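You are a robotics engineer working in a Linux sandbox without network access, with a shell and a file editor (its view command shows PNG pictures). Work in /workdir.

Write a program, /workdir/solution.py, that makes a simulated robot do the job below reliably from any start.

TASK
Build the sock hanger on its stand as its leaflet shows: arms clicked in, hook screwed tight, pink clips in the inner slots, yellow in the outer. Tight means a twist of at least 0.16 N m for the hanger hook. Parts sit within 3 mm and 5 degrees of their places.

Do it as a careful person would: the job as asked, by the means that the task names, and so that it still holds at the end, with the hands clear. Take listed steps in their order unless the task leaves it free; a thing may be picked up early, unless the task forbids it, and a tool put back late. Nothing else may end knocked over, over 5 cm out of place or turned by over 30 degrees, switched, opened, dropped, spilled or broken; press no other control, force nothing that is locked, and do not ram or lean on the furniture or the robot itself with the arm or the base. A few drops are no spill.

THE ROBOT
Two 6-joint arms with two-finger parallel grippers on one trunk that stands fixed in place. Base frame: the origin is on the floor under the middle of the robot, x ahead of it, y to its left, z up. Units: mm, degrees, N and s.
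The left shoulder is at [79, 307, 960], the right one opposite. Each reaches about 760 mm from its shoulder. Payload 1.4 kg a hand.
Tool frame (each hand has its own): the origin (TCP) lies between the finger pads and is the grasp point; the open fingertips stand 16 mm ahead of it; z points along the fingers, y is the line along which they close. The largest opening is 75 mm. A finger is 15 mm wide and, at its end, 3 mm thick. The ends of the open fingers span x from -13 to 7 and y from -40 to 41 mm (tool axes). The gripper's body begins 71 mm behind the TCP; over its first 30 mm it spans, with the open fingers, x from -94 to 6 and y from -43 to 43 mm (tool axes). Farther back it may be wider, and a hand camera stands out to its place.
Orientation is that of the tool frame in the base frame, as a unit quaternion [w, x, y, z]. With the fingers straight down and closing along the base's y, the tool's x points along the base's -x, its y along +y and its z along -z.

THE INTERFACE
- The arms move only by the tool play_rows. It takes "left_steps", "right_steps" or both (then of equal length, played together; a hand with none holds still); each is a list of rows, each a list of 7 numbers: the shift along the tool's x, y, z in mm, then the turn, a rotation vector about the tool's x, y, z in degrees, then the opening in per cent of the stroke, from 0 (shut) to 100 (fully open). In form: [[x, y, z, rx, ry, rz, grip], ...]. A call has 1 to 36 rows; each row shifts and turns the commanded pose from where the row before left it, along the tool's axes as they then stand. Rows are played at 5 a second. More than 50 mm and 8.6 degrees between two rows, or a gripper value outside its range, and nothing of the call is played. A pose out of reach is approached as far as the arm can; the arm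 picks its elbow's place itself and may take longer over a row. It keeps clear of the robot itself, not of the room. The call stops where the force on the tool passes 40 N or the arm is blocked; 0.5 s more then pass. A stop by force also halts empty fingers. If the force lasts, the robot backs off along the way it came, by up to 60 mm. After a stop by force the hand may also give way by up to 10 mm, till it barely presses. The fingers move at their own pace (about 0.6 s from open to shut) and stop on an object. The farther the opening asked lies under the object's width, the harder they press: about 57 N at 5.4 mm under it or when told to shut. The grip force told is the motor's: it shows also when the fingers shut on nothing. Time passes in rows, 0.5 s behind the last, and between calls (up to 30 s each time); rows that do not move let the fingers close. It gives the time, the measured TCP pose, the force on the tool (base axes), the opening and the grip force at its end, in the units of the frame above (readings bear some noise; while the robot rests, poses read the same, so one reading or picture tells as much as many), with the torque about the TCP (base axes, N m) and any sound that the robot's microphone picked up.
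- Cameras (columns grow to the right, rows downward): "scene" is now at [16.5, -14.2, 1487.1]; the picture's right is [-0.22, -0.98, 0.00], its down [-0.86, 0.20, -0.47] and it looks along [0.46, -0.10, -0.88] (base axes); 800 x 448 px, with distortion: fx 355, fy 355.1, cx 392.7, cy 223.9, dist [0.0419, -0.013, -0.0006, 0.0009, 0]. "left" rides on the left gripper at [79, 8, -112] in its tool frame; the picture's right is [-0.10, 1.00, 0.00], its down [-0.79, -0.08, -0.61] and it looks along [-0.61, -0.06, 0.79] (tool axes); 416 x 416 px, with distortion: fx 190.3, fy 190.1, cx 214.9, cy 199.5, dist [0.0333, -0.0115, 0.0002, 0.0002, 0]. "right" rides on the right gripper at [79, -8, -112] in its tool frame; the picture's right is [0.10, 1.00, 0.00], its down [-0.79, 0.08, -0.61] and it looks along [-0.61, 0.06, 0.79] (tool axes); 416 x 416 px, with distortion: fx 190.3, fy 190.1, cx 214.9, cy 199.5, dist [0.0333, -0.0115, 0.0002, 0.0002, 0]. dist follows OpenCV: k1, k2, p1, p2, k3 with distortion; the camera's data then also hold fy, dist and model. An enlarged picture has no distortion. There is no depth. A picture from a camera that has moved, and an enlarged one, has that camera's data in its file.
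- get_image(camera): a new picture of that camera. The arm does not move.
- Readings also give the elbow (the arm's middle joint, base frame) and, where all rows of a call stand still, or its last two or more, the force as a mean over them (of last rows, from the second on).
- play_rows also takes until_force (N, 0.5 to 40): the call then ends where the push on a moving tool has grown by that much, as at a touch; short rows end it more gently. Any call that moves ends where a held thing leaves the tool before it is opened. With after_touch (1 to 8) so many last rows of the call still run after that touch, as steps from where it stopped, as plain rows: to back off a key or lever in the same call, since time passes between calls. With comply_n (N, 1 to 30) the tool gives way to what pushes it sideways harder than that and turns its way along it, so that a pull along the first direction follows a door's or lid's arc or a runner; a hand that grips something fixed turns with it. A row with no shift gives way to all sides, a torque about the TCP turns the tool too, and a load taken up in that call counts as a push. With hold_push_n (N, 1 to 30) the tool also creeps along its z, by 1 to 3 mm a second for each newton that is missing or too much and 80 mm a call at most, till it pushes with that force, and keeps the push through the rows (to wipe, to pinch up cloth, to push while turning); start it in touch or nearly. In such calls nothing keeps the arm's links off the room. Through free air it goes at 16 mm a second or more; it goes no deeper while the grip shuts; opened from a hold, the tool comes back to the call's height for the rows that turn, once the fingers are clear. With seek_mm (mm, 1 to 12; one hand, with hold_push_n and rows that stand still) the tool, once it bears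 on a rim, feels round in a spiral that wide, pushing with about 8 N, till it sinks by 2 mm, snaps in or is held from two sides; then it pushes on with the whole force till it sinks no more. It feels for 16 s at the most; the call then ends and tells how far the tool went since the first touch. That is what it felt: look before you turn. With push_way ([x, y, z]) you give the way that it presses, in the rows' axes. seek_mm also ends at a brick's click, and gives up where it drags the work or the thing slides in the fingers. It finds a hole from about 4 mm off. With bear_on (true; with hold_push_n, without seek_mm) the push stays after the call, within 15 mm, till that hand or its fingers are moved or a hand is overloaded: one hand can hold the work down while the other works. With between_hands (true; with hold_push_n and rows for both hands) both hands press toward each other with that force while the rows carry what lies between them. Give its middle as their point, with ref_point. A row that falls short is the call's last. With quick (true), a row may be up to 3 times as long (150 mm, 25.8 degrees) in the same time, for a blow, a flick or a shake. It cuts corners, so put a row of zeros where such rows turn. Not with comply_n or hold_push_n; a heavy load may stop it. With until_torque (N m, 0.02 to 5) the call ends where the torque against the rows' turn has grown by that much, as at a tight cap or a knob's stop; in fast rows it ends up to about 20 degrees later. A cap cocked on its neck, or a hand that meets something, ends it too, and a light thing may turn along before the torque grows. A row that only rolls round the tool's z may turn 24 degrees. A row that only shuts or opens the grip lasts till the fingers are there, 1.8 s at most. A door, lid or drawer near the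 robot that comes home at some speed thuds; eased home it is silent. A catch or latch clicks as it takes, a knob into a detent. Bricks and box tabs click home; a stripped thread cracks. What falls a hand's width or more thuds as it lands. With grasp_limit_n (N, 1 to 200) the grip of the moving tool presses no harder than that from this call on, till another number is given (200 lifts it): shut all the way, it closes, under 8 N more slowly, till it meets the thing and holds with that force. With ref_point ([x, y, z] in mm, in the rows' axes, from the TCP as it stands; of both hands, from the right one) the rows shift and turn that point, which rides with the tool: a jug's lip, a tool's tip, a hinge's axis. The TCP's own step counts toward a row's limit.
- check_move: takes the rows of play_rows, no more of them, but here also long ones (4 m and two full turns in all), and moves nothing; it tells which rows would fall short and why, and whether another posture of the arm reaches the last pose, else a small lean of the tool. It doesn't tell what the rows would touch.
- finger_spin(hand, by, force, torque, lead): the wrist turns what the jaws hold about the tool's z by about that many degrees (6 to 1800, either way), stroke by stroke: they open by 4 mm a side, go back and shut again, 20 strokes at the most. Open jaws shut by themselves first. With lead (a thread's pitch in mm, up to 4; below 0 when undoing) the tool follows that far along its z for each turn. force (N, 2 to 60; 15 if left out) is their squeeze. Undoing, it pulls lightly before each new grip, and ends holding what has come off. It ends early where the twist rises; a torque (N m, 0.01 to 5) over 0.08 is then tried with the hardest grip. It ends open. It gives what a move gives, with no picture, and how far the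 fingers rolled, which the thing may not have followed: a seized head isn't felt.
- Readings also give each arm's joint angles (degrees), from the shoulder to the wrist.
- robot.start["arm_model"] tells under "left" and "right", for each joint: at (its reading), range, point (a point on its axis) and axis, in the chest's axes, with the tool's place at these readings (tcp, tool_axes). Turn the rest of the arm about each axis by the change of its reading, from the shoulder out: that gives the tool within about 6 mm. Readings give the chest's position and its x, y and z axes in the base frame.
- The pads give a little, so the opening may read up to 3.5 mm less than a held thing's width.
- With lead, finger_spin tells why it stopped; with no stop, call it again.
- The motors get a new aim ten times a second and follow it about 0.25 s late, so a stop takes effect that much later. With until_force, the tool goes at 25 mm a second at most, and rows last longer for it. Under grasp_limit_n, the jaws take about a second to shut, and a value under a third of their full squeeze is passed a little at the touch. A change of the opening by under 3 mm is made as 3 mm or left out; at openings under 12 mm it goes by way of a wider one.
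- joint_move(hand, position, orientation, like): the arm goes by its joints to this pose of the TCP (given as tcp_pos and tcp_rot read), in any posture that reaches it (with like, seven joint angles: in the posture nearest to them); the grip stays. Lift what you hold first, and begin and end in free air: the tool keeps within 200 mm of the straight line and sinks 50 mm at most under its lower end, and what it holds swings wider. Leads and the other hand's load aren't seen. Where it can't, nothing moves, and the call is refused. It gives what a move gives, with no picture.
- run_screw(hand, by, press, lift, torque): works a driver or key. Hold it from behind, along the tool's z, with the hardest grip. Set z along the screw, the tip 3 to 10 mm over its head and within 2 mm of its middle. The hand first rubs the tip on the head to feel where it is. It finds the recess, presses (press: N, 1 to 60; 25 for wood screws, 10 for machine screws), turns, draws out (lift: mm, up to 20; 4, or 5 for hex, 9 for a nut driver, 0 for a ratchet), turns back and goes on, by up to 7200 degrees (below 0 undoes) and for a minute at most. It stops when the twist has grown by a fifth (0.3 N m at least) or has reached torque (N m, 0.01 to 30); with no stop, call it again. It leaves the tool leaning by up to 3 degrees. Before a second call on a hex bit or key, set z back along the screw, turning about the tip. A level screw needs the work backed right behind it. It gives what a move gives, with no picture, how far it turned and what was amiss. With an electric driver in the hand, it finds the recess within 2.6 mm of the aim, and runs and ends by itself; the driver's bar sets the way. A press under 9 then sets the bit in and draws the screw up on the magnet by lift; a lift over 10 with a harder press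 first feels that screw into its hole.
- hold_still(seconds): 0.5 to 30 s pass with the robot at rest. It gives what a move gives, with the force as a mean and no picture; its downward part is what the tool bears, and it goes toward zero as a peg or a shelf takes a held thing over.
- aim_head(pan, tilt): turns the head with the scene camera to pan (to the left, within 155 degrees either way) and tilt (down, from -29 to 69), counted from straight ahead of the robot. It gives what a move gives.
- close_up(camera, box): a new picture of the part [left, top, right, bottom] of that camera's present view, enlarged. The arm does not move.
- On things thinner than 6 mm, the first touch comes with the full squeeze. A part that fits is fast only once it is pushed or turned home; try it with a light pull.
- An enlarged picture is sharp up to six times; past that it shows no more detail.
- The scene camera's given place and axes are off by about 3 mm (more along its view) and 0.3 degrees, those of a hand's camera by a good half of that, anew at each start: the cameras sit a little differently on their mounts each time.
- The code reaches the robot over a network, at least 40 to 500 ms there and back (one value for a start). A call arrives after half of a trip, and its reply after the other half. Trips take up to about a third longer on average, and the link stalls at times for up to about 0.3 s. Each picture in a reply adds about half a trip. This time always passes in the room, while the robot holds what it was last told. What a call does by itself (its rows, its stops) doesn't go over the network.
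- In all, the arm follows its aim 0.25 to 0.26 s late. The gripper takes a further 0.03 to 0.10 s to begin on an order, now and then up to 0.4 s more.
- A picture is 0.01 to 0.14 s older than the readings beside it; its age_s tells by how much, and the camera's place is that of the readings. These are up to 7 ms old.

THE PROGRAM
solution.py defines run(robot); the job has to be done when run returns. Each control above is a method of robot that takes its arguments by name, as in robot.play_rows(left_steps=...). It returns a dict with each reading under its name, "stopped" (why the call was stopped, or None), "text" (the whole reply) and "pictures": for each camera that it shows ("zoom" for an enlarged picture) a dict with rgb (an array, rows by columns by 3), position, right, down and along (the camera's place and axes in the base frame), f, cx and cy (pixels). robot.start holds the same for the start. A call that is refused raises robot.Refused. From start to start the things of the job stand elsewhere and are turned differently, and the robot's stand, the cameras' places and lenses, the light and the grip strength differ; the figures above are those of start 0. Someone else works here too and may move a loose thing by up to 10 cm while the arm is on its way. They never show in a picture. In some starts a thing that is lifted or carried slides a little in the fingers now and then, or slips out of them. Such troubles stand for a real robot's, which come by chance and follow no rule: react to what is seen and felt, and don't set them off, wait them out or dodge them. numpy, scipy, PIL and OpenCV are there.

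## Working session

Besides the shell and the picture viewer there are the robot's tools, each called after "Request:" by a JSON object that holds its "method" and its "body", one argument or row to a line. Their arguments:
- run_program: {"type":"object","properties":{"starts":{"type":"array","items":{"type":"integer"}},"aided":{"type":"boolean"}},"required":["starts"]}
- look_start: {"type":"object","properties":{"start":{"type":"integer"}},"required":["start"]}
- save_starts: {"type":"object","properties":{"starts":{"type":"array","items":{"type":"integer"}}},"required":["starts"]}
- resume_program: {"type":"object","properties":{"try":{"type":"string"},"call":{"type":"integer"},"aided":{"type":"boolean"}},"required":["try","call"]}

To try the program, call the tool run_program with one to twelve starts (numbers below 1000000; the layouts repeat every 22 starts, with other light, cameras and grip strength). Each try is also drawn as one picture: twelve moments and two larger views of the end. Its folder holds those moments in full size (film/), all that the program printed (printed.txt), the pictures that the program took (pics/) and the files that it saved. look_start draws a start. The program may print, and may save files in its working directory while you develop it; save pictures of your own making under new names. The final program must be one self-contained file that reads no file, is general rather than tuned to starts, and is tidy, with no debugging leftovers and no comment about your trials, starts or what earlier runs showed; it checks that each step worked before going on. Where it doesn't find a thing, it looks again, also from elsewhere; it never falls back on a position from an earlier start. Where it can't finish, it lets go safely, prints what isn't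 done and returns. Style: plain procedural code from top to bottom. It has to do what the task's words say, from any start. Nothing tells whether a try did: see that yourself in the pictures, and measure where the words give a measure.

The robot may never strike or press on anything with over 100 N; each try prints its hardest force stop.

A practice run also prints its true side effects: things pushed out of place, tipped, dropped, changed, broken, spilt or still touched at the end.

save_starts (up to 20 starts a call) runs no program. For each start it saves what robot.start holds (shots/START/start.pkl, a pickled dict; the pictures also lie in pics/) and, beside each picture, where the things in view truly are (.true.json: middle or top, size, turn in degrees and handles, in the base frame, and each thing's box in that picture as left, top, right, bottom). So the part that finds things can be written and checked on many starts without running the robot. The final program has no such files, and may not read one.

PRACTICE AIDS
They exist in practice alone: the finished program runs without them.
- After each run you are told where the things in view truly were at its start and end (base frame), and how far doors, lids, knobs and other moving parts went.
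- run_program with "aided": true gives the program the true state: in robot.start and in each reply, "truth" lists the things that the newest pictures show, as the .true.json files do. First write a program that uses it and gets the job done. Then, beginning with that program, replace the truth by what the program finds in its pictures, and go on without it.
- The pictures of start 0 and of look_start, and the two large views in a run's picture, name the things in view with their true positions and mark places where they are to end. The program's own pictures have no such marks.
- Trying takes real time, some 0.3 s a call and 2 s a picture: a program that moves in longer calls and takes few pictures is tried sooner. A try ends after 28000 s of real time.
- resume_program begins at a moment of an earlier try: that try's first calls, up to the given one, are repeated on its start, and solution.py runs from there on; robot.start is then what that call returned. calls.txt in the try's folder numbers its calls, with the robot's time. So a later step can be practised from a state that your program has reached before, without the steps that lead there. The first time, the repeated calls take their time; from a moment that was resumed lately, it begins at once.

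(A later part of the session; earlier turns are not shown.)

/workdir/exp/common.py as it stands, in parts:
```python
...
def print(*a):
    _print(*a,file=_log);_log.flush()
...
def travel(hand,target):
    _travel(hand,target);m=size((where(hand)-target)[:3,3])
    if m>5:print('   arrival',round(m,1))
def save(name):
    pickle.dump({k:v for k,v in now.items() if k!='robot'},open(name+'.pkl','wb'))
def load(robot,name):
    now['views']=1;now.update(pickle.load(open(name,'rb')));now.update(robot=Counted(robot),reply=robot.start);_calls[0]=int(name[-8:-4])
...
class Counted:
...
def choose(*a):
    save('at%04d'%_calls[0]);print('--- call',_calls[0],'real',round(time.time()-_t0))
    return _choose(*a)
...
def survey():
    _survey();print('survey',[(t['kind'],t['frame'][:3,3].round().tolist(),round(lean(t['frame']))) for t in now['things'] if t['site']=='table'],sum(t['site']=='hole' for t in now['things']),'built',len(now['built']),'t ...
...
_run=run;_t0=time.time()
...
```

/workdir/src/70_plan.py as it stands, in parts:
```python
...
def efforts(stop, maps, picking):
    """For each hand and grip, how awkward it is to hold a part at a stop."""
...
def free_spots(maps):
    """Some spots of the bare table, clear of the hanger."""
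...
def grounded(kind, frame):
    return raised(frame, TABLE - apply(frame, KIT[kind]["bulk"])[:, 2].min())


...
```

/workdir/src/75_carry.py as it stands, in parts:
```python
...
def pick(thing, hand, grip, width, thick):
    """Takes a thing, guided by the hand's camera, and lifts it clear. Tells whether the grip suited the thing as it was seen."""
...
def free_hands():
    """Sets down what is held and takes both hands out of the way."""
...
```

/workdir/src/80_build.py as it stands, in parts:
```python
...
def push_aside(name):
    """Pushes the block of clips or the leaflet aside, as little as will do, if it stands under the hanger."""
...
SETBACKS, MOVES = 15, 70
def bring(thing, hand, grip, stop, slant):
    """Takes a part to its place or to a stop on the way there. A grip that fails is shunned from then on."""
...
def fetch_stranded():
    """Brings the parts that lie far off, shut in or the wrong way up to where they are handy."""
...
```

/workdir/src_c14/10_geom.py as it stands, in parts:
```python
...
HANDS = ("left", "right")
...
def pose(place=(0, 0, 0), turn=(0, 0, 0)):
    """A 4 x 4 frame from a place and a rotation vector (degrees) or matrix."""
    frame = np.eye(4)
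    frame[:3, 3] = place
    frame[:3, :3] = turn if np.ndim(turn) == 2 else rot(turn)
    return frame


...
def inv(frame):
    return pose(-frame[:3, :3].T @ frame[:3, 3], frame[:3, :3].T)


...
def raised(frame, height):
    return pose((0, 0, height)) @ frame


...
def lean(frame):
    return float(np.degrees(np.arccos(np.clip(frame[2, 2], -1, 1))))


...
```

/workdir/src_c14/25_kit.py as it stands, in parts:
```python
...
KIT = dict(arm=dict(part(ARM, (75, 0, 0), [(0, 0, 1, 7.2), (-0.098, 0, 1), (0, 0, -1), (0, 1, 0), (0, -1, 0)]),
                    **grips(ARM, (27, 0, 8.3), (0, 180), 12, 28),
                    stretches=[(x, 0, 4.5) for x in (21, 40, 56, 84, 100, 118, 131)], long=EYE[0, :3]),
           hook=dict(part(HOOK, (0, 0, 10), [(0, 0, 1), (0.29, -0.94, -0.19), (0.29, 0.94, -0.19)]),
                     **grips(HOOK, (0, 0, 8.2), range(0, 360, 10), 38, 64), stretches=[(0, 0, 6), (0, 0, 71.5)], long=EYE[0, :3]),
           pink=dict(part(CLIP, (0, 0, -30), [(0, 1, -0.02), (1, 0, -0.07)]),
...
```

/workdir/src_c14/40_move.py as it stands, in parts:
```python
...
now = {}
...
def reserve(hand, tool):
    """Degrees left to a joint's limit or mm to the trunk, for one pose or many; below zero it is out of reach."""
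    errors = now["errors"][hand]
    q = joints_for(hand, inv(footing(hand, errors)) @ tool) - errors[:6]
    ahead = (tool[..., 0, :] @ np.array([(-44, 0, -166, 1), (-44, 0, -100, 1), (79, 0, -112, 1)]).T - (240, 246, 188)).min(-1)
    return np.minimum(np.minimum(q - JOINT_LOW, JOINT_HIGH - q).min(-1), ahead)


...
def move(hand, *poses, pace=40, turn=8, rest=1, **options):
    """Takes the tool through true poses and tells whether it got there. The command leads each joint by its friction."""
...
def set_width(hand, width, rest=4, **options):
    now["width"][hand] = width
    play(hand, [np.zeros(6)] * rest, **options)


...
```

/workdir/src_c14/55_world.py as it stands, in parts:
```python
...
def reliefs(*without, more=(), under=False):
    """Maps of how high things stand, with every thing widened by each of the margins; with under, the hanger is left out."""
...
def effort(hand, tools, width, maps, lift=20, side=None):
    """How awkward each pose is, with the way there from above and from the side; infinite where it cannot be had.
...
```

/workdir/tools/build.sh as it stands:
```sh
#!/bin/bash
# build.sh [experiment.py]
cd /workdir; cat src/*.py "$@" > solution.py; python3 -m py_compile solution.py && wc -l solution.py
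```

```bash
cd /workdir; cat > exp/flip.py <<'E'
import random
def toss(rng,want):
    arms=[t for t in now['things'] if t['kind']=='arm' and t['site']=='table' and lean(t['frame'])<30]
    rng.shuffle(arms)
    for t in arms:
        maps=reliefs(t);c=efforts(t,maps,True)
        if c.min()>6:continue
        Rs=Rotation.random(3000,random_state=rng.randrange(10**6)).as_matrix();Rs=Rs[(Rs[:,2,2]<want[1])&(Rs[:,2,2]>want[0])][:250]
        frames=np.array([raised(grounded('arm',pose(s,R)@pose((-75,0,0))),18) for s in free_spots(maps)[:4] for R in Rs])
        best=(np.inf,)
        for h,i,j in np.argwhere(c<6):
            g=KIT['arm']['grips'][i,j];tools=frames@g;tools=tools[reserve(HANDS[h],tools)>12]
            if not len(tools) or j%2:continue
            e=effort(HANDS[h],tools,50,maps)+c[h,i,j]+tools[:,2,3]/30
            best=min(best,(e.min(),HANDS[h],g,tools[e.argmin()]),key=lambda b:b[0])
        if best[0]<np.inf:
            _,hand,g,tool=best;print('TOSS',lean(tool@inv(g)),tool[:3,3])
            if pick(t,hand,g,28,KIT['arm']['thick']):
                travel(hand,raised(tool,40));move(hand,tool,pace=10);set_width(hand,50);now['holding']=None;move(hand,raised(tool,60),pace=15)
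            return
def main(robot):
    global build
    def b():
        rng=random.Random(int(now['hub'][0,3]*100))
        survey();push_aside('leaflet');push_aside('block')
        for k in range(7):
            try:
                free_hands();survey()
                if k<1:bring(*choose('arm'));bring(*choose('arm'));continue
                toss(rng,(-1,-0.5) if k%2 else (-0.3,0.1));survey()
                save('at%04d'%_calls[0]);print('--- call',_calls[0]);now['moves']=MOVES-6;now['shunned']=[]
                fetch_stranded()
            except Trouble as e:
                print('Setback:',e)
    build=b;_run(Counted(robot))
E
tools/build.sh exp/common.py exp/flip.py; cat > tools/yw3.py <<'E'
import pickle,numpy as np,collections
D=sum([pickle.load(open('/tmp/yw%d.pkl'%i,'rb')) for i in (0,1)],[])
print(len(D),collections.Counter(d['who'] for d in D))
def pickt(d,bias=0.06,slope=0.001):
    T=np.array(d['T']);s=np.array(d['share']);c=np.array(d['count'])
    W=np.exp(-((T[:,None]-T)/2.0)**2/2);sm=(W@s)/W.sum(1)
    m=sm-slope*abs(T);i=m.argmax();z=list(T).index(0)
    return T[i],sm[i]-sm[z],sm[i]
for who in ('in_hand','find','into_slot'):
    print(who)
    rows=[]
    for d in D:
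        if d['who']!=who:continue
        t,g,s=pickt(d);z=d['T'].index(0)
        rows.append((t,g,s,d['ty'],d['count'][z],d['az'],d['el'],d['f'][9:],d['lean']))
    ok=[r for r in rows if r[3] is not None]
    print(len(rows),'with truth',len(ok),'err sd',np.std([r[0]-r[3] for r in ok if abs(r[0]-r[3])<6]).round(2),'sd of truth',np.std([r[3] for r in ok if abs(r[3])<6]).round(2),collections.Counter(r[0] for r in rows).most_common())
    for r in sorted(rows,key=lambda r:r[7]):
        if abs(r[0])>3 or r[3] is not None and abs(r[3])>3.5:print('   ',r[7],'t',r[0],'gain %.2f s %.2f'%r[1:3],'true',None if r[3] is None else round(r[3]),'n',r[4],'az %d el %d lean %d'%(r[5],r[6],r[8]))
E
python3 tools/yw3.py
```

```text
2410 solution.py
944 Counter({'in_hand': 484, 'find': 309, 'into_slot': 151})
in_hand
484 with truth 400 err sd 1.06 sd of truth 1.07 [(np.int64(0), 340), (np.int64(2), 54), (np.int64(-2), 50), (np.int64(4), 18), (np.int64(-4), 8), (np.int64(-12), 4), (np.int64(-10), 3), (np.int64(6), 2), (np.int64(20), 1), (np.int64(-8), 1), (np.int64(-6), 1), (np.int64(24), 1), (np.int64(12), 1)]
    start57/cf183.pkl t -12 gain 0.23 s 0.79 true -11 n 308 az 82 el 31 lean 2
    start57/cf184.pkl t -12 gain 0.20 s 0.84 true -11 n 307 az 82 el 30 lean 2
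    start57/cf185.pkl t -10 gain 0.17 s 0.78 true -11 n 310 az 82 el 31 lean 0
    start57/cf186.pkl t -10 gain 0.20 s 0.84 true -11 n 308 az 82 el 30 lean 0
    start57/cf188.pkl t -12 gain 0.16 s 0.81 true -12 n 267 az 82 el 31 lean 0
    start57/cf189.pkl t -12 gain 0.13 s 0.85 true -12 n 267 az 82 el 32 lean 1
    start58/cf366.pkl t 4 gain 0.06 s 0.85 true None n 273 az -86 el 3 lean 90
    start58/cf367.pkl t 4 gain 0.05 s 0.86 true None n 267 az -86 el 2 lean 0
    start58/cf369.pkl t 4 gain 0.04 s 0.84 true None n 261 az -86 el 2 lean 0
    start58/cf445.pkl t -4 gain 0.05 s 0.86 true None n 281 az 87 el 16 lean 2
    start58/cf446.pkl t -4 gain 0.04 s 0.83 true None n 281 az 87 el 15 lean 0
    start59/cf207.pkl t 4 gain 0.02 s 0.91 true 0 n 159 az -87 el 31 lean 1
    start60/cf165.pkl t 4 gain 0.09 s 0.75 true 5 n 333 az 66 el 2 lean 3
    start60/cf166.pkl t 4 gain 0.10 s 0.79 true 5 n 333 az 66 el 3 lean 2
    start60/cf167.pkl t 4 gain 0.12 s 0.81 true 4 n 340 az 66 el 2 lean 1
    start60/cf168.pkl t 4 gain 0.09 s 0.82 true 4 n 339 az 66 el 0 lean 2
    start60/cf170.pkl t 4 gain 0.11 s 0.79 true 4 n 273 az 66 el 1 lean 2
    start60/cf171.pkl t 4 gain 0.12 s 0.82 true 4 n 274 az 66 el 1 lean 2
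    start60/cf182.pkl t -6 gain 0.02 s 0.79 true 0 n 122 az 83 el 19 lean 1
    start61/cf190.pkl t 4 gain 0.05 s 0.81 true 3 n 294 az -88 el 23 lean 3
    start62/cf217.pkl t 4 gain 0.12 s 0.75 true 1 n 346 az 71 el -10 lean 1
    start62/cf218.pkl t 4 gain 0.12 s 0.76 true 1 n 346 az 70 el -11 lean 0
    start62/cf246.pkl t -10 gain 0.02 s 0.71 true 1 n 131 az 72 el 20 lean 1
    start62/cf269.pkl t 4 gain 0.05 s 0.79 true None n 155 az -86 el 35 lean 1
    start62/cf312.pkl t -4 gain 0.04 s 0.78 true None n 275 az 86 el -8 lean 0
    start64/cf242.pkl t 4 gain 0.01 s 0.78 true 0 n 142 az 42 el 38 lean 0
    start65/cf313.pkl t -4 gain 0.04 s 0.75 true -3 n 229 az 86 el -1 lean 8
    start65/cf314.pkl t -4 gain 0.05 s 0.80 true -3 n 256 az 86 el -3 lean 6
    start65/cf317.pkl t -4 gain 0.06 s 0.85 true -3 n 264 az 86 el -2 lean 0
    start65/cf321.pkl t -4 gain 0.04 s 0.87 true -3 n 252 az 87 el -3 lean 0
    start65/cf333.pkl t 6 gain 0.13 s 0.82 true 4 n 331 az 48 el 15 lean 1
    start65/cf334.pkl t 6 gain 0.11 s 0.83 true 4 n 331 az 48 el 15 lean 1
    start65/cf335.pkl t 4 gain 0.15 s 0.78 true 4 n 331 az 48 el 15 lean 0
    start65/cf336.pkl t 4 gain 0.12 s 0.84 true 4 n 333 az 48 el 15 lean 1
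    start65/cf338.pkl t 20 gain 0.05 s 0.74 true None n 106 az 48 el 14 lean 1
    start65/cf339.pkl t 24 gain 0.09 s 0.84 true None n 87 az 48 el 8 lean 7
    start65/cf429.pkl t 4 gain 0.04 s 0.85 true 2 n 264 az -86 el 1 lean 0
    start68/cf252.pkl t -8 gain 0.02 s 0.55 true 1 n 91 az -88 el -1 lean 1
    start68/cf253.pkl t 12 gain 0.09 s 0.68 true 1 n 102 az -88 el 2 lean 5
    start71/cf287.pkl t -4 gain 0.02 s 0.88 true 1 n 71 az 47 el 13 lean 1
find
309 with truth 255 err sd 1.33 sd of truth 0.75 [(np.int64(0), 216), (np.int64(2), 43), (np.int64(-2), 32), (np.int64(4), 10), (np.int64(8), 2), (np.int64(6), 2), (np.int64(-4), 2), (np.int64(16), 1), (np.int64(-8), 1)]
    start58/cf364.pkl t 4 gain 0.02 s 0.88 true None n 270 az -86 el 2 lean 90
    start58/cf365.pkl t 4 gain 0.04 s 0.83 true None n 283 az -85 el 2 lean 90
    start59/cf191.pkl t 8 gain 0.02 s 0.87 true None n 136 az 86 el 38 lean 3
    start60/cf257.pkl t 16 gain 0.03 s 0.88 true 0 n 135 az 42 el 30 lean 2
    start61/cf199.pkl t 4 gain 0.01 s 0.90 true 3 n 141 az 89 el 43 lean 0
    start61/cf227.pkl t 8 gain 0.02 s 0.88 true 0 n 119 az 88 el 40 lean 1
    start61/cf259.pkl t -8 gain 0.04 s 0.92 true None n 129 az -85 el 39 lean 0
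    start64/cf226.pkl t 4 gain 0.03 s 0.78 true 0 n 141 az 87 el 29 lean 3
    start64/cf227.pkl t 4 gain 0.02 s 0.85 true 0 n 138 az 87 el 27 lean 1
    start65/cf250.pkl t 4 gain 0.03 s 0.58 true 0 n 134 az -86 el 29 lean 5
    start65/cf252.pkl t -4 gain 0.01 s 0.75 true 0 n 165 az 79 el 18 lean 1
    start65/cf329.pkl t 4 gain 0.11 s 0.85 true 4 n 357 az 48 el 26 lean 0
    start65/cf330.pkl t 4 gain 0.15 s 0.84 true 4 n 313 az 48 el 20 lean 1
    start65/cf424.pkl t 6 gain 0.03 s 0.88 true 0 n 274 az -86 el 1 lean 90
    start65/cf425.pkl t 6 gain 0.03 s 0.87 true 0 n 286 az -85 el 2 lean 90
    start68/cf251.pkl t 4 gain 0.04 s 0.88 true -1 n 90 az -88 el 0 lean 0
    start71/cf239.pkl t 4 gain 0.02 s 0.85 true 0 n 175 az 42 el 32 lean 2
    start71/cf250.pkl t -4 gain 0.02 s 0.87 true 0 n 181 az -82 el 40 lean 0
into_slot
151 with truth 125 err sd 1.04 sd of truth 0.85 [(np.int64(0), 130), (np.int64(2), 10), (np.int64(-2), 6), (np.int64(-6), 2), (np.int64(-10), 1), (np.int64(4), 1), (np.int64(14), 1)]
    start57/cf165.pkl t 4 gain 0.04 s 0.55 true 1 n 305 az 78 el 35 lean 1
    start57/cf196.pkl t -10 gain 0.18 s 0.90 true -10 n 304 az 87 el 38 lean 1
    start58/cf363.pkl t -6 gain 0.01 s 0.96 true 0 n 91 az 3 el 50 lean 0
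    start62/cf213.pkl t 2 gain 0.05 s 0.86 true 4 n 251 az -15 el 47 lean 0
    start63/cf176.pkl t -6 gain 0.01 s 0.95 true -1 n 130 az -7 el 41 lean 0
    start68/cf227.pkl t 14 gain 0.05 s 0.84 true 0 n 156 az 8 el 31 lean 2
```

Request:
{"method": "run_program", "body": {
  "starts": [58,64,49,54,55,56,62,63]
}}

```text
start 58: the program ran to its end; ended at 2214 s after 1311 calls; force stops 1, the hardest at 46 N; side effects: none; picture: runs/051_start58/film.png
truly, at the start (base frame, mm): hanger arm middle [255.0, 166.0, 738.0], turned -107.0 degrees; pink hanger clip middle [286.0, -201.0, 769.0], turned -106.0 degrees; yellow hanger clip middle [273.0, -244.0, 769.0], turned -106.0 degrees; hanger arm middle [306.0, -31.0, 726.0], turned -69.0 degrees; pink hanger clip middle [316.0, -256.0, 769.0], turned -106.0 degrees; yellow hanger clip middle [328.0, -214.0, 769.0], turned -106.0 degrees; hanger arm middle [347.0, 139.0, 738.0], turned -107.0 degrees; pink hanger clip middle [370.0, -226.0, 769.0], turned -106.0 degrees; yellow hanger clip middle [358.0, -268.0, 769.0], turned -106.0 degrees; hanger arm middle [360.0, 262.0, 726.0], turned 173.0 degrees; pink hanger clip middle [400.0, -280.0, 769.0], turned -106.0 degrees; yellow hanger clip middle [412.0, -238.0, 769.0], turned -106.0 degrees; hanger arm middle [439.0, 111.0, 738.0], turned -107.0 degrees; pink hanger clip middle [455.0, -250.0, 769.0], turned -106.0 degrees; yellow hanger clip middle [442.0, -293.0, 769.0], turned -106.0 degrees; hanger arm middle [485.0, 97.0, 738.0], turned -107.0 degrees
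truly, at the end (base frame, mm): hanger arm middle [296.0, 59.0, 730.0], turned 108.0 degrees; pink hanger clip middle [286.0, -201.0, 769.0], turned -106.0 degrees; yellow hanger clip middle [273.0, -244.0, 769.0], turned -106.0 degrees; hanger arm middle [508.0, 204.0, 726.0], turned 77.0 degrees; pink hanger clip middle [316.0, -256.0, 769.0], turned -106.0 degrees; yellow hanger clip middle [327.0, -218.0, 769.0], turned -106.0 degrees; hanger arm middle [379.0, 259.0, 726.0], turned 40.0 degrees; pink hanger clip middle [370.0, -226.0, 769.0], turned -106.0 degrees; yellow hanger clip middle [358.0, -268.0, 769.0], turned -106.0 degrees; hanger arm middle [257.0, -83.0, 730.0], turned 137.0 degrees; pink hanger clip middle [400.0, -280.0, 769.0], turned -106.0 degrees; yellow hanger clip middle [412.0, -238.0, 769.0], turned -106.0 degrees; hanger arm middle [546.0, 146.0, 730.0], turned -128.0 degrees; pink hanger clip middle [455.0, -250.0, 769.0], turned -106.0 degrees; yellow hanger clip middle [442.0, -293.0, 769.0], turned -106.0 degrees; hanger arm middle [574.0, -40.0, 810.0], turned 25.0 degrees
['arm part is not seen in the fingers', 'Not done: 5 arm part(s) not in place, 1 hook']
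calls 1311 real 2648 built 1

start 64: the program ran to its end; ended at 1365 s after 733 calls; force stops 0; side effects: none; picture: runs/051_start64/film.png
truly, at the start (base frame, mm): hanger arm middle [289.0, 165.0, 738.0], turned -86.0 degrees; pink hanger clip middle [427.0, -204.0, 769.0], turned -61.0 degrees; yellow hanger clip middle [448.0, -243.0, 769.0], turned -61.0 degrees; hanger arm middle [337.0, 168.0, 738.0], turned -86.0 degrees; pink hanger clip middle [487.0, -221.0, 769.0], turned -61.0 degrees; yellow hanger clip middle [466.0, -183.0, 769.0], turned -61.0 degrees; hanger arm middle [385.0, 172.0, 738.0], turned -86.0 degrees; pink hanger clip middle [504.0, -162.0, 769.0], turned -61.0 degrees; yellow hanger clip middle [525.0, -200.0, 769.0], turned -61.0 degrees; hanger arm middle [433.0, 175.0, 738.0], turned -86.0 degrees; pink hanger clip middle [564.0, -179.0, 769.0], turned -61.0 degrees; yellow hanger clip middle [543.0, -140.0, 769.0], turned -61.0 degrees; hanger arm middle [481.0, 178.0, 738.0], turned -86.0 degrees; pink hanger clip middle [581.0, -119.0, 769.0], turned -61.0 degrees; yellow hanger clip middle [603.0, -158.0, 769.0], turned -61.0 degrees; hanger arm middle [529.0, 182.0, 738.0], turned -86.0 degrees
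truly, at the end (base frame, mm): hanger arm middle [289.0, 171.0, 738.0], turned -85.0 degrees; pink hanger clip middle [441.0, -222.0, 769.0], turned -72.0 degrees; yellow hanger clip middle [455.0, -269.0, 769.0], turned -72.0 degrees; hanger arm middle [362.0, -90.0, 726.0], turned 15.0 degrees; pink hanger clip middle [495.0, -249.0, 769.0], turned -73.0 degrees; yellow hanger clip middle [482.0, -207.0, 769.0], turned -72.0 degrees; hanger arm middle [338.0, -5.0, 726.0], turned 156.0 degrees; pink hanger clip middle [524.0, -194.0, 769.0], turned -72.0 degrees; yellow hanger clip middle [538.0, -236.0, 769.0], turned -73.0 degrees; hanger arm middle [433.0, 175.0, 738.0], turned -86.0 degrees; pink hanger clip middle [580.0, -223.0, 769.0], turned -73.0 degrees; yellow hanger clip middle [566.0, -181.0, 769.0], turned -72.0 degrees; hanger arm middle [345.0, -263.0, 730.0], turned -162.0 degrees; pink hanger clip middle [608.0, -167.0, 769.0], turned -72.0 degrees; yellow hanger clip middle [622.0, -210.0, 769.0], turned -72.0 degrees; hanger arm middle [621.0, 16.0, 810.0], turned 30.0 degrees
['Setback: a part slipped out of the left hand', 'Not done: 5 arm part(s) not in place, 1 hook']
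calls 733 real 1804 built 1

start 49: the program ran to its end; ended at 4659 s after 3275 calls; force stops 0; side effects: sh arm5 is still touched; picture: runs/051_start49/film.png
truly, at the start (base frame, mm): hanger arm middle [381.0, 169.0, 738.0], turned -81.0 degrees; pink hanger clip middle [411.0, -183.0, 769.0], turned -101.0 degrees; yellow hanger clip middle [403.0, -226.0, 769.0], turned -101.0 degrees; hanger arm middle [461.0, 17.0, 726.0], turned -165.0 degrees; pink hanger clip middle [446.0, -235.0, 769.0], turned -101.0 degrees; yellow hanger clip middle [454.0, -191.0, 769.0], turned -101.0 degrees; hanger arm middle [444.0, 319.0, 726.0], turned 166.0 degrees; pink hanger clip middle [497.0, -200.0, 769.0], turned -101.0 degrees; yellow hanger clip middle [489.0, -243.0, 769.0], turned -101.0 degrees; hanger arm middle [524.0, 191.0, 738.0], turned -81.0 degrees; pink hanger clip middle [532.0, -251.0, 769.0], turned -101.0 degrees; yellow hanger clip middle [541.0, -208.0, 769.0], turned -101.0 degrees; hanger arm middle [571.0, 199.0, 738.0], turned -81.0 degrees; pink hanger clip middle [584.0, -217.0, 769.0], turned -101.0 degrees; yellow hanger clip middle [575.0, -260.0, 769.0], turned -101.0 degrees; hanger arm middle [619.0, 206.0, 738.0], turned -81.0 degrees
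truly, at the end (base frame, mm): hanger arm middle [364.0, 232.0, 730.0], turned -140.0 degrees; pink hanger clip middle [411.0, -183.0, 769.0], turned -101.0 degrees; yellow hanger clip middle [403.0, -226.0, 769.0], turned -101.0 degrees; hanger arm middle [671.0, 16.0, 810.0], turned 30.0 degrees; pink hanger clip middle [446.0, -235.0, 769.0], turned -101.0 degrees; yellow hanger clip middle [454.0, -191.0, 769.0], turned -101.0 degrees; hanger arm middle [463.0, 51.0, 726.0], turned 113.0 degrees; pink hanger clip middle [497.0, -200.0, 769.0], turned -101.0 degrees; yellow hanger clip middle [489.0, -243.0, 769.0], turned -101.0 degrees; hanger arm middle [361.0, -114.0, 726.0], turned -137.0 degrees; pink hanger clip middle [532.0, -251.0, 769.0], turned -101.0 degrees; yellow hanger clip middle [541.0, -208.0, 769.0], turned -101.0 degrees; hanger arm middle [610.0, 286.0, 730.0], turned 36.0 degrees; pink hanger clip middle [584.0, -217.0, 769.0], turned -101.0 degrees; yellow hanger clip middle [575.0, -260.0, 769.0], turned -101.0 degrees; pink hanger clip middle [618.0, -268.0, 769.0], turned -101.0 degrees
['arm part is not seen in the fingers', 'arm part is not where it was seen', 'Not done: 5 arm part(s) not in place, 1 hook']
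calls 3275 real 4517 built 1

start 54: the program ran to its end; ended at 1608 s after 659 calls; force stops 0; side effects: none; picture: runs/051_start54/film.png
truly, at the start (base frame, mm): hanger arm middle [447.0, 164.0, 738.0], turned -125.0 degrees; pink hanger clip middle [421.0, -89.0, 769.0], turned -160.0 degrees; yellow hanger clip middle [380.0, -105.0, 769.0], turned -160.0 degrees; hanger arm middle [486.0, 136.0, 738.0], turned -125.0 degrees; pink hanger clip middle [395.0, -146.0, 769.0], turned -160.0 degrees; yellow hanger clip middle [437.0, -131.0, 769.0], turned -160.0 degrees; hanger arm middle [526.0, 109.0, 738.0], turned -125.0 degrees; pink hanger clip middle [452.0, -172.0, 769.0], turned -160.0 degrees; yellow hanger clip middle [411.0, -187.0, 769.0], turned -160.0 degrees; hanger arm middle [565.0, 82.0, 738.0], turned -125.0 degrees; pink hanger clip middle [426.0, -228.0, 769.0], turned -160.0 degrees; yellow hanger clip middle [467.0, -213.0, 769.0], turned -160.0 degrees; hanger arm middle [605.0, 55.0, 738.0], turned -125.0 degrees; pink hanger clip middle [483.0, -254.0, 769.0], turned -160.0 degrees; yellow hanger clip middle [441.0, -270.0, 769.0], turned -160.0 degrees; hanger arm middle [644.0, 27.0, 738.0], turned -125.0 degrees
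truly, at the end (base frame, mm): hanger arm middle [577.0, 262.0, 726.0], turned 100.0 degrees; pink hanger clip middle [365.0, -98.0, 769.0], turned -178.0 degrees; yellow hanger clip middle [321.0, -100.0, 769.0], turned -178.0 degrees; hanger arm middle [715.0, 178.0, 730.0], turned 176.0 degrees; pink hanger clip middle [321.0, -144.0, 769.0], turned -178.0 degrees; yellow hanger clip middle [365.0, -143.0, 769.0], turned -179.0 degrees; hanger arm middle [237.0, -55.0, 780.0], turned 36.0 degrees; pink hanger clip middle [367.0, -187.0, 769.0], turned -178.0 degrees; yellow hanger clip middle [322.0, -188.0, 769.0], turned -179.0 degrees; hanger arm middle [592.0, -145.0, 810.0], turned -15.0 degrees; pink hanger clip middle [324.0, -232.0, 769.0], turned -178.0 degrees; yellow hanger clip middle [368.0, -231.0, 769.0], turned -178.0 degrees; hanger arm middle [605.0, 55.0, 738.0], turned -125.0 degrees; pink hanger clip middle [370.0, -275.0, 769.0], turned -176.0 degrees; yellow hanger clip middle [326.0, -277.0, 769.0], turned -176.0 degrees; hanger arm middle [376.0, 24.0, 726.0], turned 140.0 degrees
['arm part is not where it was seen', 'arm part is not where it was seen', 'arm part is not where it was seen', 'arm part is not where it was seen', 'arm part is not where it was seen', 'Not done: 5 arm part(s) not in place, 1 hook']
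calls 659 real 3081 built 1

start 55: the program ran to its end; ended at 2419 s after 1147 calls; force stops 0; side effects: sh arm5 on the floor; picture: runs/051_start55/film.png
truly, at the start (base frame, mm): hanger arm middle [346.0, 235.0, 738.0], turned -100.0 degrees; pink hanger clip middle [455.0, -251.0, 769.0], turned -81.0 degrees; yellow hanger clip middle [461.0, -294.0, 769.0], turned -81.0 degrees; hanger arm middle [393.0, 227.0, 738.0], turned -100.0 degrees; pink hanger clip middle [505.0, -287.0, 769.0], turned -81.0 degrees; yellow hanger clip middle [498.0, -244.0, 769.0], turned -81.0 degrees; hanger arm middle [403.0, 61.0, 726.0], turned 14.0 degrees; pink hanger clip middle [542.0, -237.0, 769.0], turned -81.0 degrees; yellow hanger clip middle [548.0, -281.0, 769.0], turned -81.0 degrees; hanger arm middle [488.0, 210.0, 738.0], turned -100.0 degrees; pink hanger clip middle [592.0, -274.0, 769.0], turned -81.0 degrees; yellow hanger clip middle [585.0, -230.0, 769.0], turned -81.0 degrees; hanger arm middle [535.0, 202.0, 738.0], turned -100.0 degrees; pink hanger clip middle [629.0, -224.0, 769.0], turned -81.0 degrees; yellow hanger clip middle [635.0, -267.0, 769.0], turned -81.0 degrees; hanger arm middle [582.0, 194.0, 738.0], turned -100.0 degrees
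truly, at the end (base frame, mm): hanger arm middle [410.0, 93.0, 726.0], turned 118.0 degrees; pink hanger clip middle [455.0, -251.0, 769.0], turned -81.0 degrees; yellow hanger clip middle [461.0, -294.0, 769.0], turned -81.0 degrees; hanger arm middle [606.0, 55.0, 810.0], turned 90.0 degrees; pink hanger clip middle [505.0, -287.0, 769.0], turned -81.0 degrees; yellow hanger clip middle [498.0, -244.0, 769.0], turned -81.0 degrees; hanger arm middle [670.0, -59.0, 810.0], turned -30.0 degrees; pink hanger clip middle [542.0, -237.0, 769.0], turned -81.0 degrees; yellow hanger clip middle [548.0, -281.0, 769.0], turned -81.0 degrees; hanger arm middle [411.0, -61.0, 726.0], turned -120.0 degrees; pink hanger clip middle [592.0, -274.0, 769.0], turned -81.0 degrees; yellow hanger clip middle [585.0, -230.0, 769.0], turned -81.0 degrees; hanger arm middle [370.0, -195.0, 726.0], turned 161.0 degrees; pink hanger clip middle [629.0, -224.0, 769.0], turned -81.0 degrees; yellow hanger clip middle [635.0, -267.0, 769.0], turned -81.0 degrees; pink hanger clip middle [679.0, -261.0, 769.0], turned -81.0 degrees
['arm part is not where it was seen', 'part sits so in the fingers that its place', 'arm part is not where it was seen', 'Not done: 4 arm part(s) not in place, 1 hook']
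calls 1147 real 3063 built 2

start 56: the program ran to its end; ended at 2060 s after 977 calls; force stops 0; side effects: none; picture: runs/051_start56/film.png
truly, at the start (base frame, mm): hanger arm middle [479.0, 199.0, 738.0], turned -151.0 degrees; pink hanger clip middle [321.0, -64.0, 769.0], turned -140.0 degrees; yellow hanger clip middle [287.0, -92.0, 769.0], turned -140.0 degrees; hanger arm middle [593.0, 243.0, 726.0], turned -68.0 degrees; pink hanger clip middle [316.0, -126.0, 769.0], turned -140.0 degrees; yellow hanger clip middle [349.0, -98.0, 769.0], turned -140.0 degrees; hanger arm middle [525.0, 115.0, 738.0], turned -151.0 degrees; pink hanger clip middle [378.0, -131.0, 769.0], turned -140.0 degrees; yellow hanger clip middle [344.0, -160.0, 769.0], turned -140.0 degrees; hanger arm middle [548.0, 72.0, 738.0], turned -151.0 degrees; pink hanger clip middle [372.0, -193.0, 769.0], turned -140.0 degrees; yellow hanger clip middle [406.0, -165.0, 769.0], turned -140.0 degrees; hanger arm middle [571.0, 30.0, 738.0], turned -151.0 degrees; pink hanger clip middle [434.0, -199.0, 769.0], turned -140.0 degrees; yellow hanger clip middle [401.0, -227.0, 769.0], turned -140.0 degrees; hanger arm middle [593.0, -12.0, 738.0], turned -151.0 degrees
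truly, at the end (base frame, mm): hanger arm middle [585.0, 274.0, 726.0], turned -150.0 degrees; pink hanger clip middle [290.0, -92.0, 769.0], turned -141.0 degrees; yellow hanger clip middle [256.0, -120.0, 769.0], turned -140.0 degrees; hanger arm middle [672.0, 143.0, 730.0], turned -8.0 degrees; pink hanger clip middle [284.0, -154.0, 769.0], turned -141.0 degrees; yellow hanger clip middle [318.0, -126.0, 769.0], turned -141.0 degrees; hanger arm middle [385.0, 73.0, 730.0], turned -126.0 degrees; pink hanger clip middle [346.0, -160.0, 769.0], turned -141.0 degrees; yellow hanger clip middle [312.0, -188.0, 769.0], turned -141.0 degrees; hanger arm middle [380.0, 109.0, 780.0], turned 174.0 degrees; pink hanger clip middle [340.0, -222.0, 769.0], turned -140.0 degrees; yellow hanger clip middle [374.0, -194.0, 769.0], turned -140.0 degrees; hanger arm middle [539.0, -197.0, 810.0], turned -74.0 degrees; pink hanger clip middle [403.0, -227.0, 769.0], turned -140.0 degrees; yellow hanger clip middle [369.0, -256.0, 769.0], turned -140.0 degrees; hanger arm middle [492.0, -359.0, 726.0], turned 180.0 degrees
['arm part is not where it was seen', 'arm part is not where it was seen', 'arm part is not where it was seen', 'arm part is not where it was seen', 'arm part is not where it was seen', 'Not done: 5 arm part(s) not in place, 1 hook']
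calls 977 real 3424 built 1

start 62: the program ran to its end; ended at 3047 s after 1126 calls; force stops 0; side effects: none; picture: runs/051_start62/film.png
truly, at the start (base frame, mm): hanger arm middle [338.0, 192.0, 738.0], turned -95.0 degrees; pink hanger clip middle [354.0, -254.0, 769.0], turned -78.0 degrees; yellow hanger clip middle [363.0, -297.0, 769.0], turned -78.0 degrees; hanger arm middle [386.0, 188.0, 738.0], turned -95.0 degrees; pink hanger clip middle [406.0, -288.0, 769.0], turned -78.0 degrees; yellow hanger clip middle [397.0, -245.0, 769.0], turned -78.0 degrees; hanger arm middle [442.0, 9.0, 726.0], turned -161.0 degrees; pink hanger clip middle [440.0, -236.0, 769.0], turned -78.0 degrees; yellow hanger clip middle [449.0, -279.0, 769.0], turned -78.0 degrees; hanger arm middle [482.0, 179.0, 738.0], turned -95.0 degrees; pink hanger clip middle [492.0, -269.0, 769.0], turned -78.0 degrees; yellow hanger clip middle [483.0, -226.0, 769.0], turned -78.0 degrees; hanger arm middle [529.0, 174.0, 738.0], turned -95.0 degrees; pink hanger clip middle [526.0, -217.0, 769.0], turned -78.0 degrees; yellow hanger clip middle [535.0, -260.0, 769.0], turned -78.0 degrees; hanger arm middle [577.0, 170.0, 738.0], turned -95.0 degrees
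truly, at the end (base frame, mm): hanger arm middle [417.0, -97.0, 730.0], turned -75.0 degrees; pink hanger clip middle [357.0, -256.0, 769.0], turned -83.0 degrees; yellow hanger clip middle [363.0, -300.0, 769.0], turned -83.0 degrees; hanger arm middle [336.0, -123.0, 780.0], turned 173.0 degrees; pink hanger clip middle [406.0, -295.0, 769.0], turned -83.0 degrees; yellow hanger clip middle [401.0, -251.0, 769.0], turned -83.0 degrees; hanger arm middle [606.0, 5.0, 810.0], turned 90.0 degrees; pink hanger clip middle [445.0, -246.0, 769.0], turned -83.0 degrees; yellow hanger clip middle [450.0, -290.0, 769.0], turned -83.0 degrees; hanger arm middle [472.0, 91.0, 730.0], turned -146.0 degrees; pink hanger clip middle [494.0, -285.0, 769.0], turned -83.0 degrees; yellow hanger clip middle [488.0, -241.0, 769.0], turned -83.0 degrees; hanger arm middle [376.0, 105.0, 730.0], turned -151.0 degrees; pink hanger clip middle [532.0, -236.0, 769.0], turned -83.0 degrees; yellow hanger clip middle [538.0, -279.0, 769.0], turned -83.0 degrees; hanger arm middle [580.0, 260.0, 726.0], turned 0.0 degrees
['arm part is not where it was seen', 'arm part is not where it was seen', 'arm part is not where it was seen', 'arm part is not where it was seen', 'arm part is not where it was seen', 'arm part is not where it was seen', 'Not done: 5 arm part(s) not in place, 1 hook']
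calls 1126 real 4252 built 1

start 63: the program ran to its end; ended at 2022 s after 980 calls; force stops 0; side effects: none; picture: runs/051_start63/film.png
truly, at the start (base frame, mm): hanger arm middle [413.0, -25.0, 726.0], turned -3.0 degrees; pink hanger clip middle [363.0, -308.0, 769.0], turned -92.0 degrees; yellow hanger clip middle [361.0, -352.0, 769.0], turned -92.0 degrees; hanger arm middle [350.0, 161.0, 738.0], turned -96.0 degrees; pink hanger clip middle [405.0, -354.0, 769.0], turned -92.0 degrees; yellow hanger clip middle [407.0, -310.0, 769.0], turned -92.0 degrees; hanger arm middle [398.0, 156.0, 738.0], turned -96.0 degrees; pink hanger clip middle [451.0, -311.0, 769.0], turned -92.0 degrees; yellow hanger clip middle [449.0, -355.0, 769.0], turned -92.0 degrees; hanger arm middle [445.0, 151.0, 738.0], turned -96.0 degrees; pink hanger clip middle [493.0, -357.0, 769.0], turned -92.0 degrees; yellow hanger clip middle [495.0, -313.0, 769.0], turned -92.0 degrees; hanger arm middle [493.0, 146.0, 738.0], turned -96.0 degrees; pink hanger clip middle [539.0, -314.0, 769.0], turned -92.0 degrees; yellow hanger clip middle [537.0, -358.0, 769.0], turned -92.0 degrees; hanger arm middle [541.0, 141.0, 738.0], turned -96.0 degrees
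truly, at the end (base frame, mm): hanger arm middle [550.0, -45.0, 810.0], turned 95.0 degrees; pink hanger clip middle [363.0, -308.0, 769.0], turned -92.0 degrees; yellow hanger clip middle [361.0, -352.0, 769.0], turned -92.0 degrees; hanger arm middle [402.0, -191.0, 726.0], turned -142.0 degrees; pink hanger clip middle [405.0, -354.0, 769.0], turned -92.0 degrees; yellow hanger clip middle [407.0, -310.0, 769.0], turned -92.0 degrees; hanger arm middle [398.0, 156.0, 738.0], turned -96.0 degrees; pink hanger clip middle [451.0, -311.0, 769.0], turned -92.0 degrees; yellow hanger clip middle [449.0, -355.0, 769.0], turned -92.0 degrees; hanger arm middle [453.0, 35.0, 726.0], turned -36.0 degrees; pink hanger clip middle [493.0, -357.0, 769.0], turned -92.0 degrees; yellow hanger clip middle [495.0, -313.0, 769.0], turned -92.0 degrees; hanger arm middle [314.0, 6.0, 730.0], turned -162.0 degrees; pink hanger clip middle [539.0, -314.0, 769.0], turned -92.0 degrees; yellow hanger clip middle [537.0, -358.0, 769.0], turned -92.0 degrees; hanger arm middle [541.0, 141.0, 738.0], turned -96.0 degrees
['Setback: a part slipped out of the right han', 'Setback: a part slipped out of the left hand', 'arm part is not where it was seen', 'Not done: 5 arm part(s) not in place, 1 hook']
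calls 980 real 3169 built 1
```

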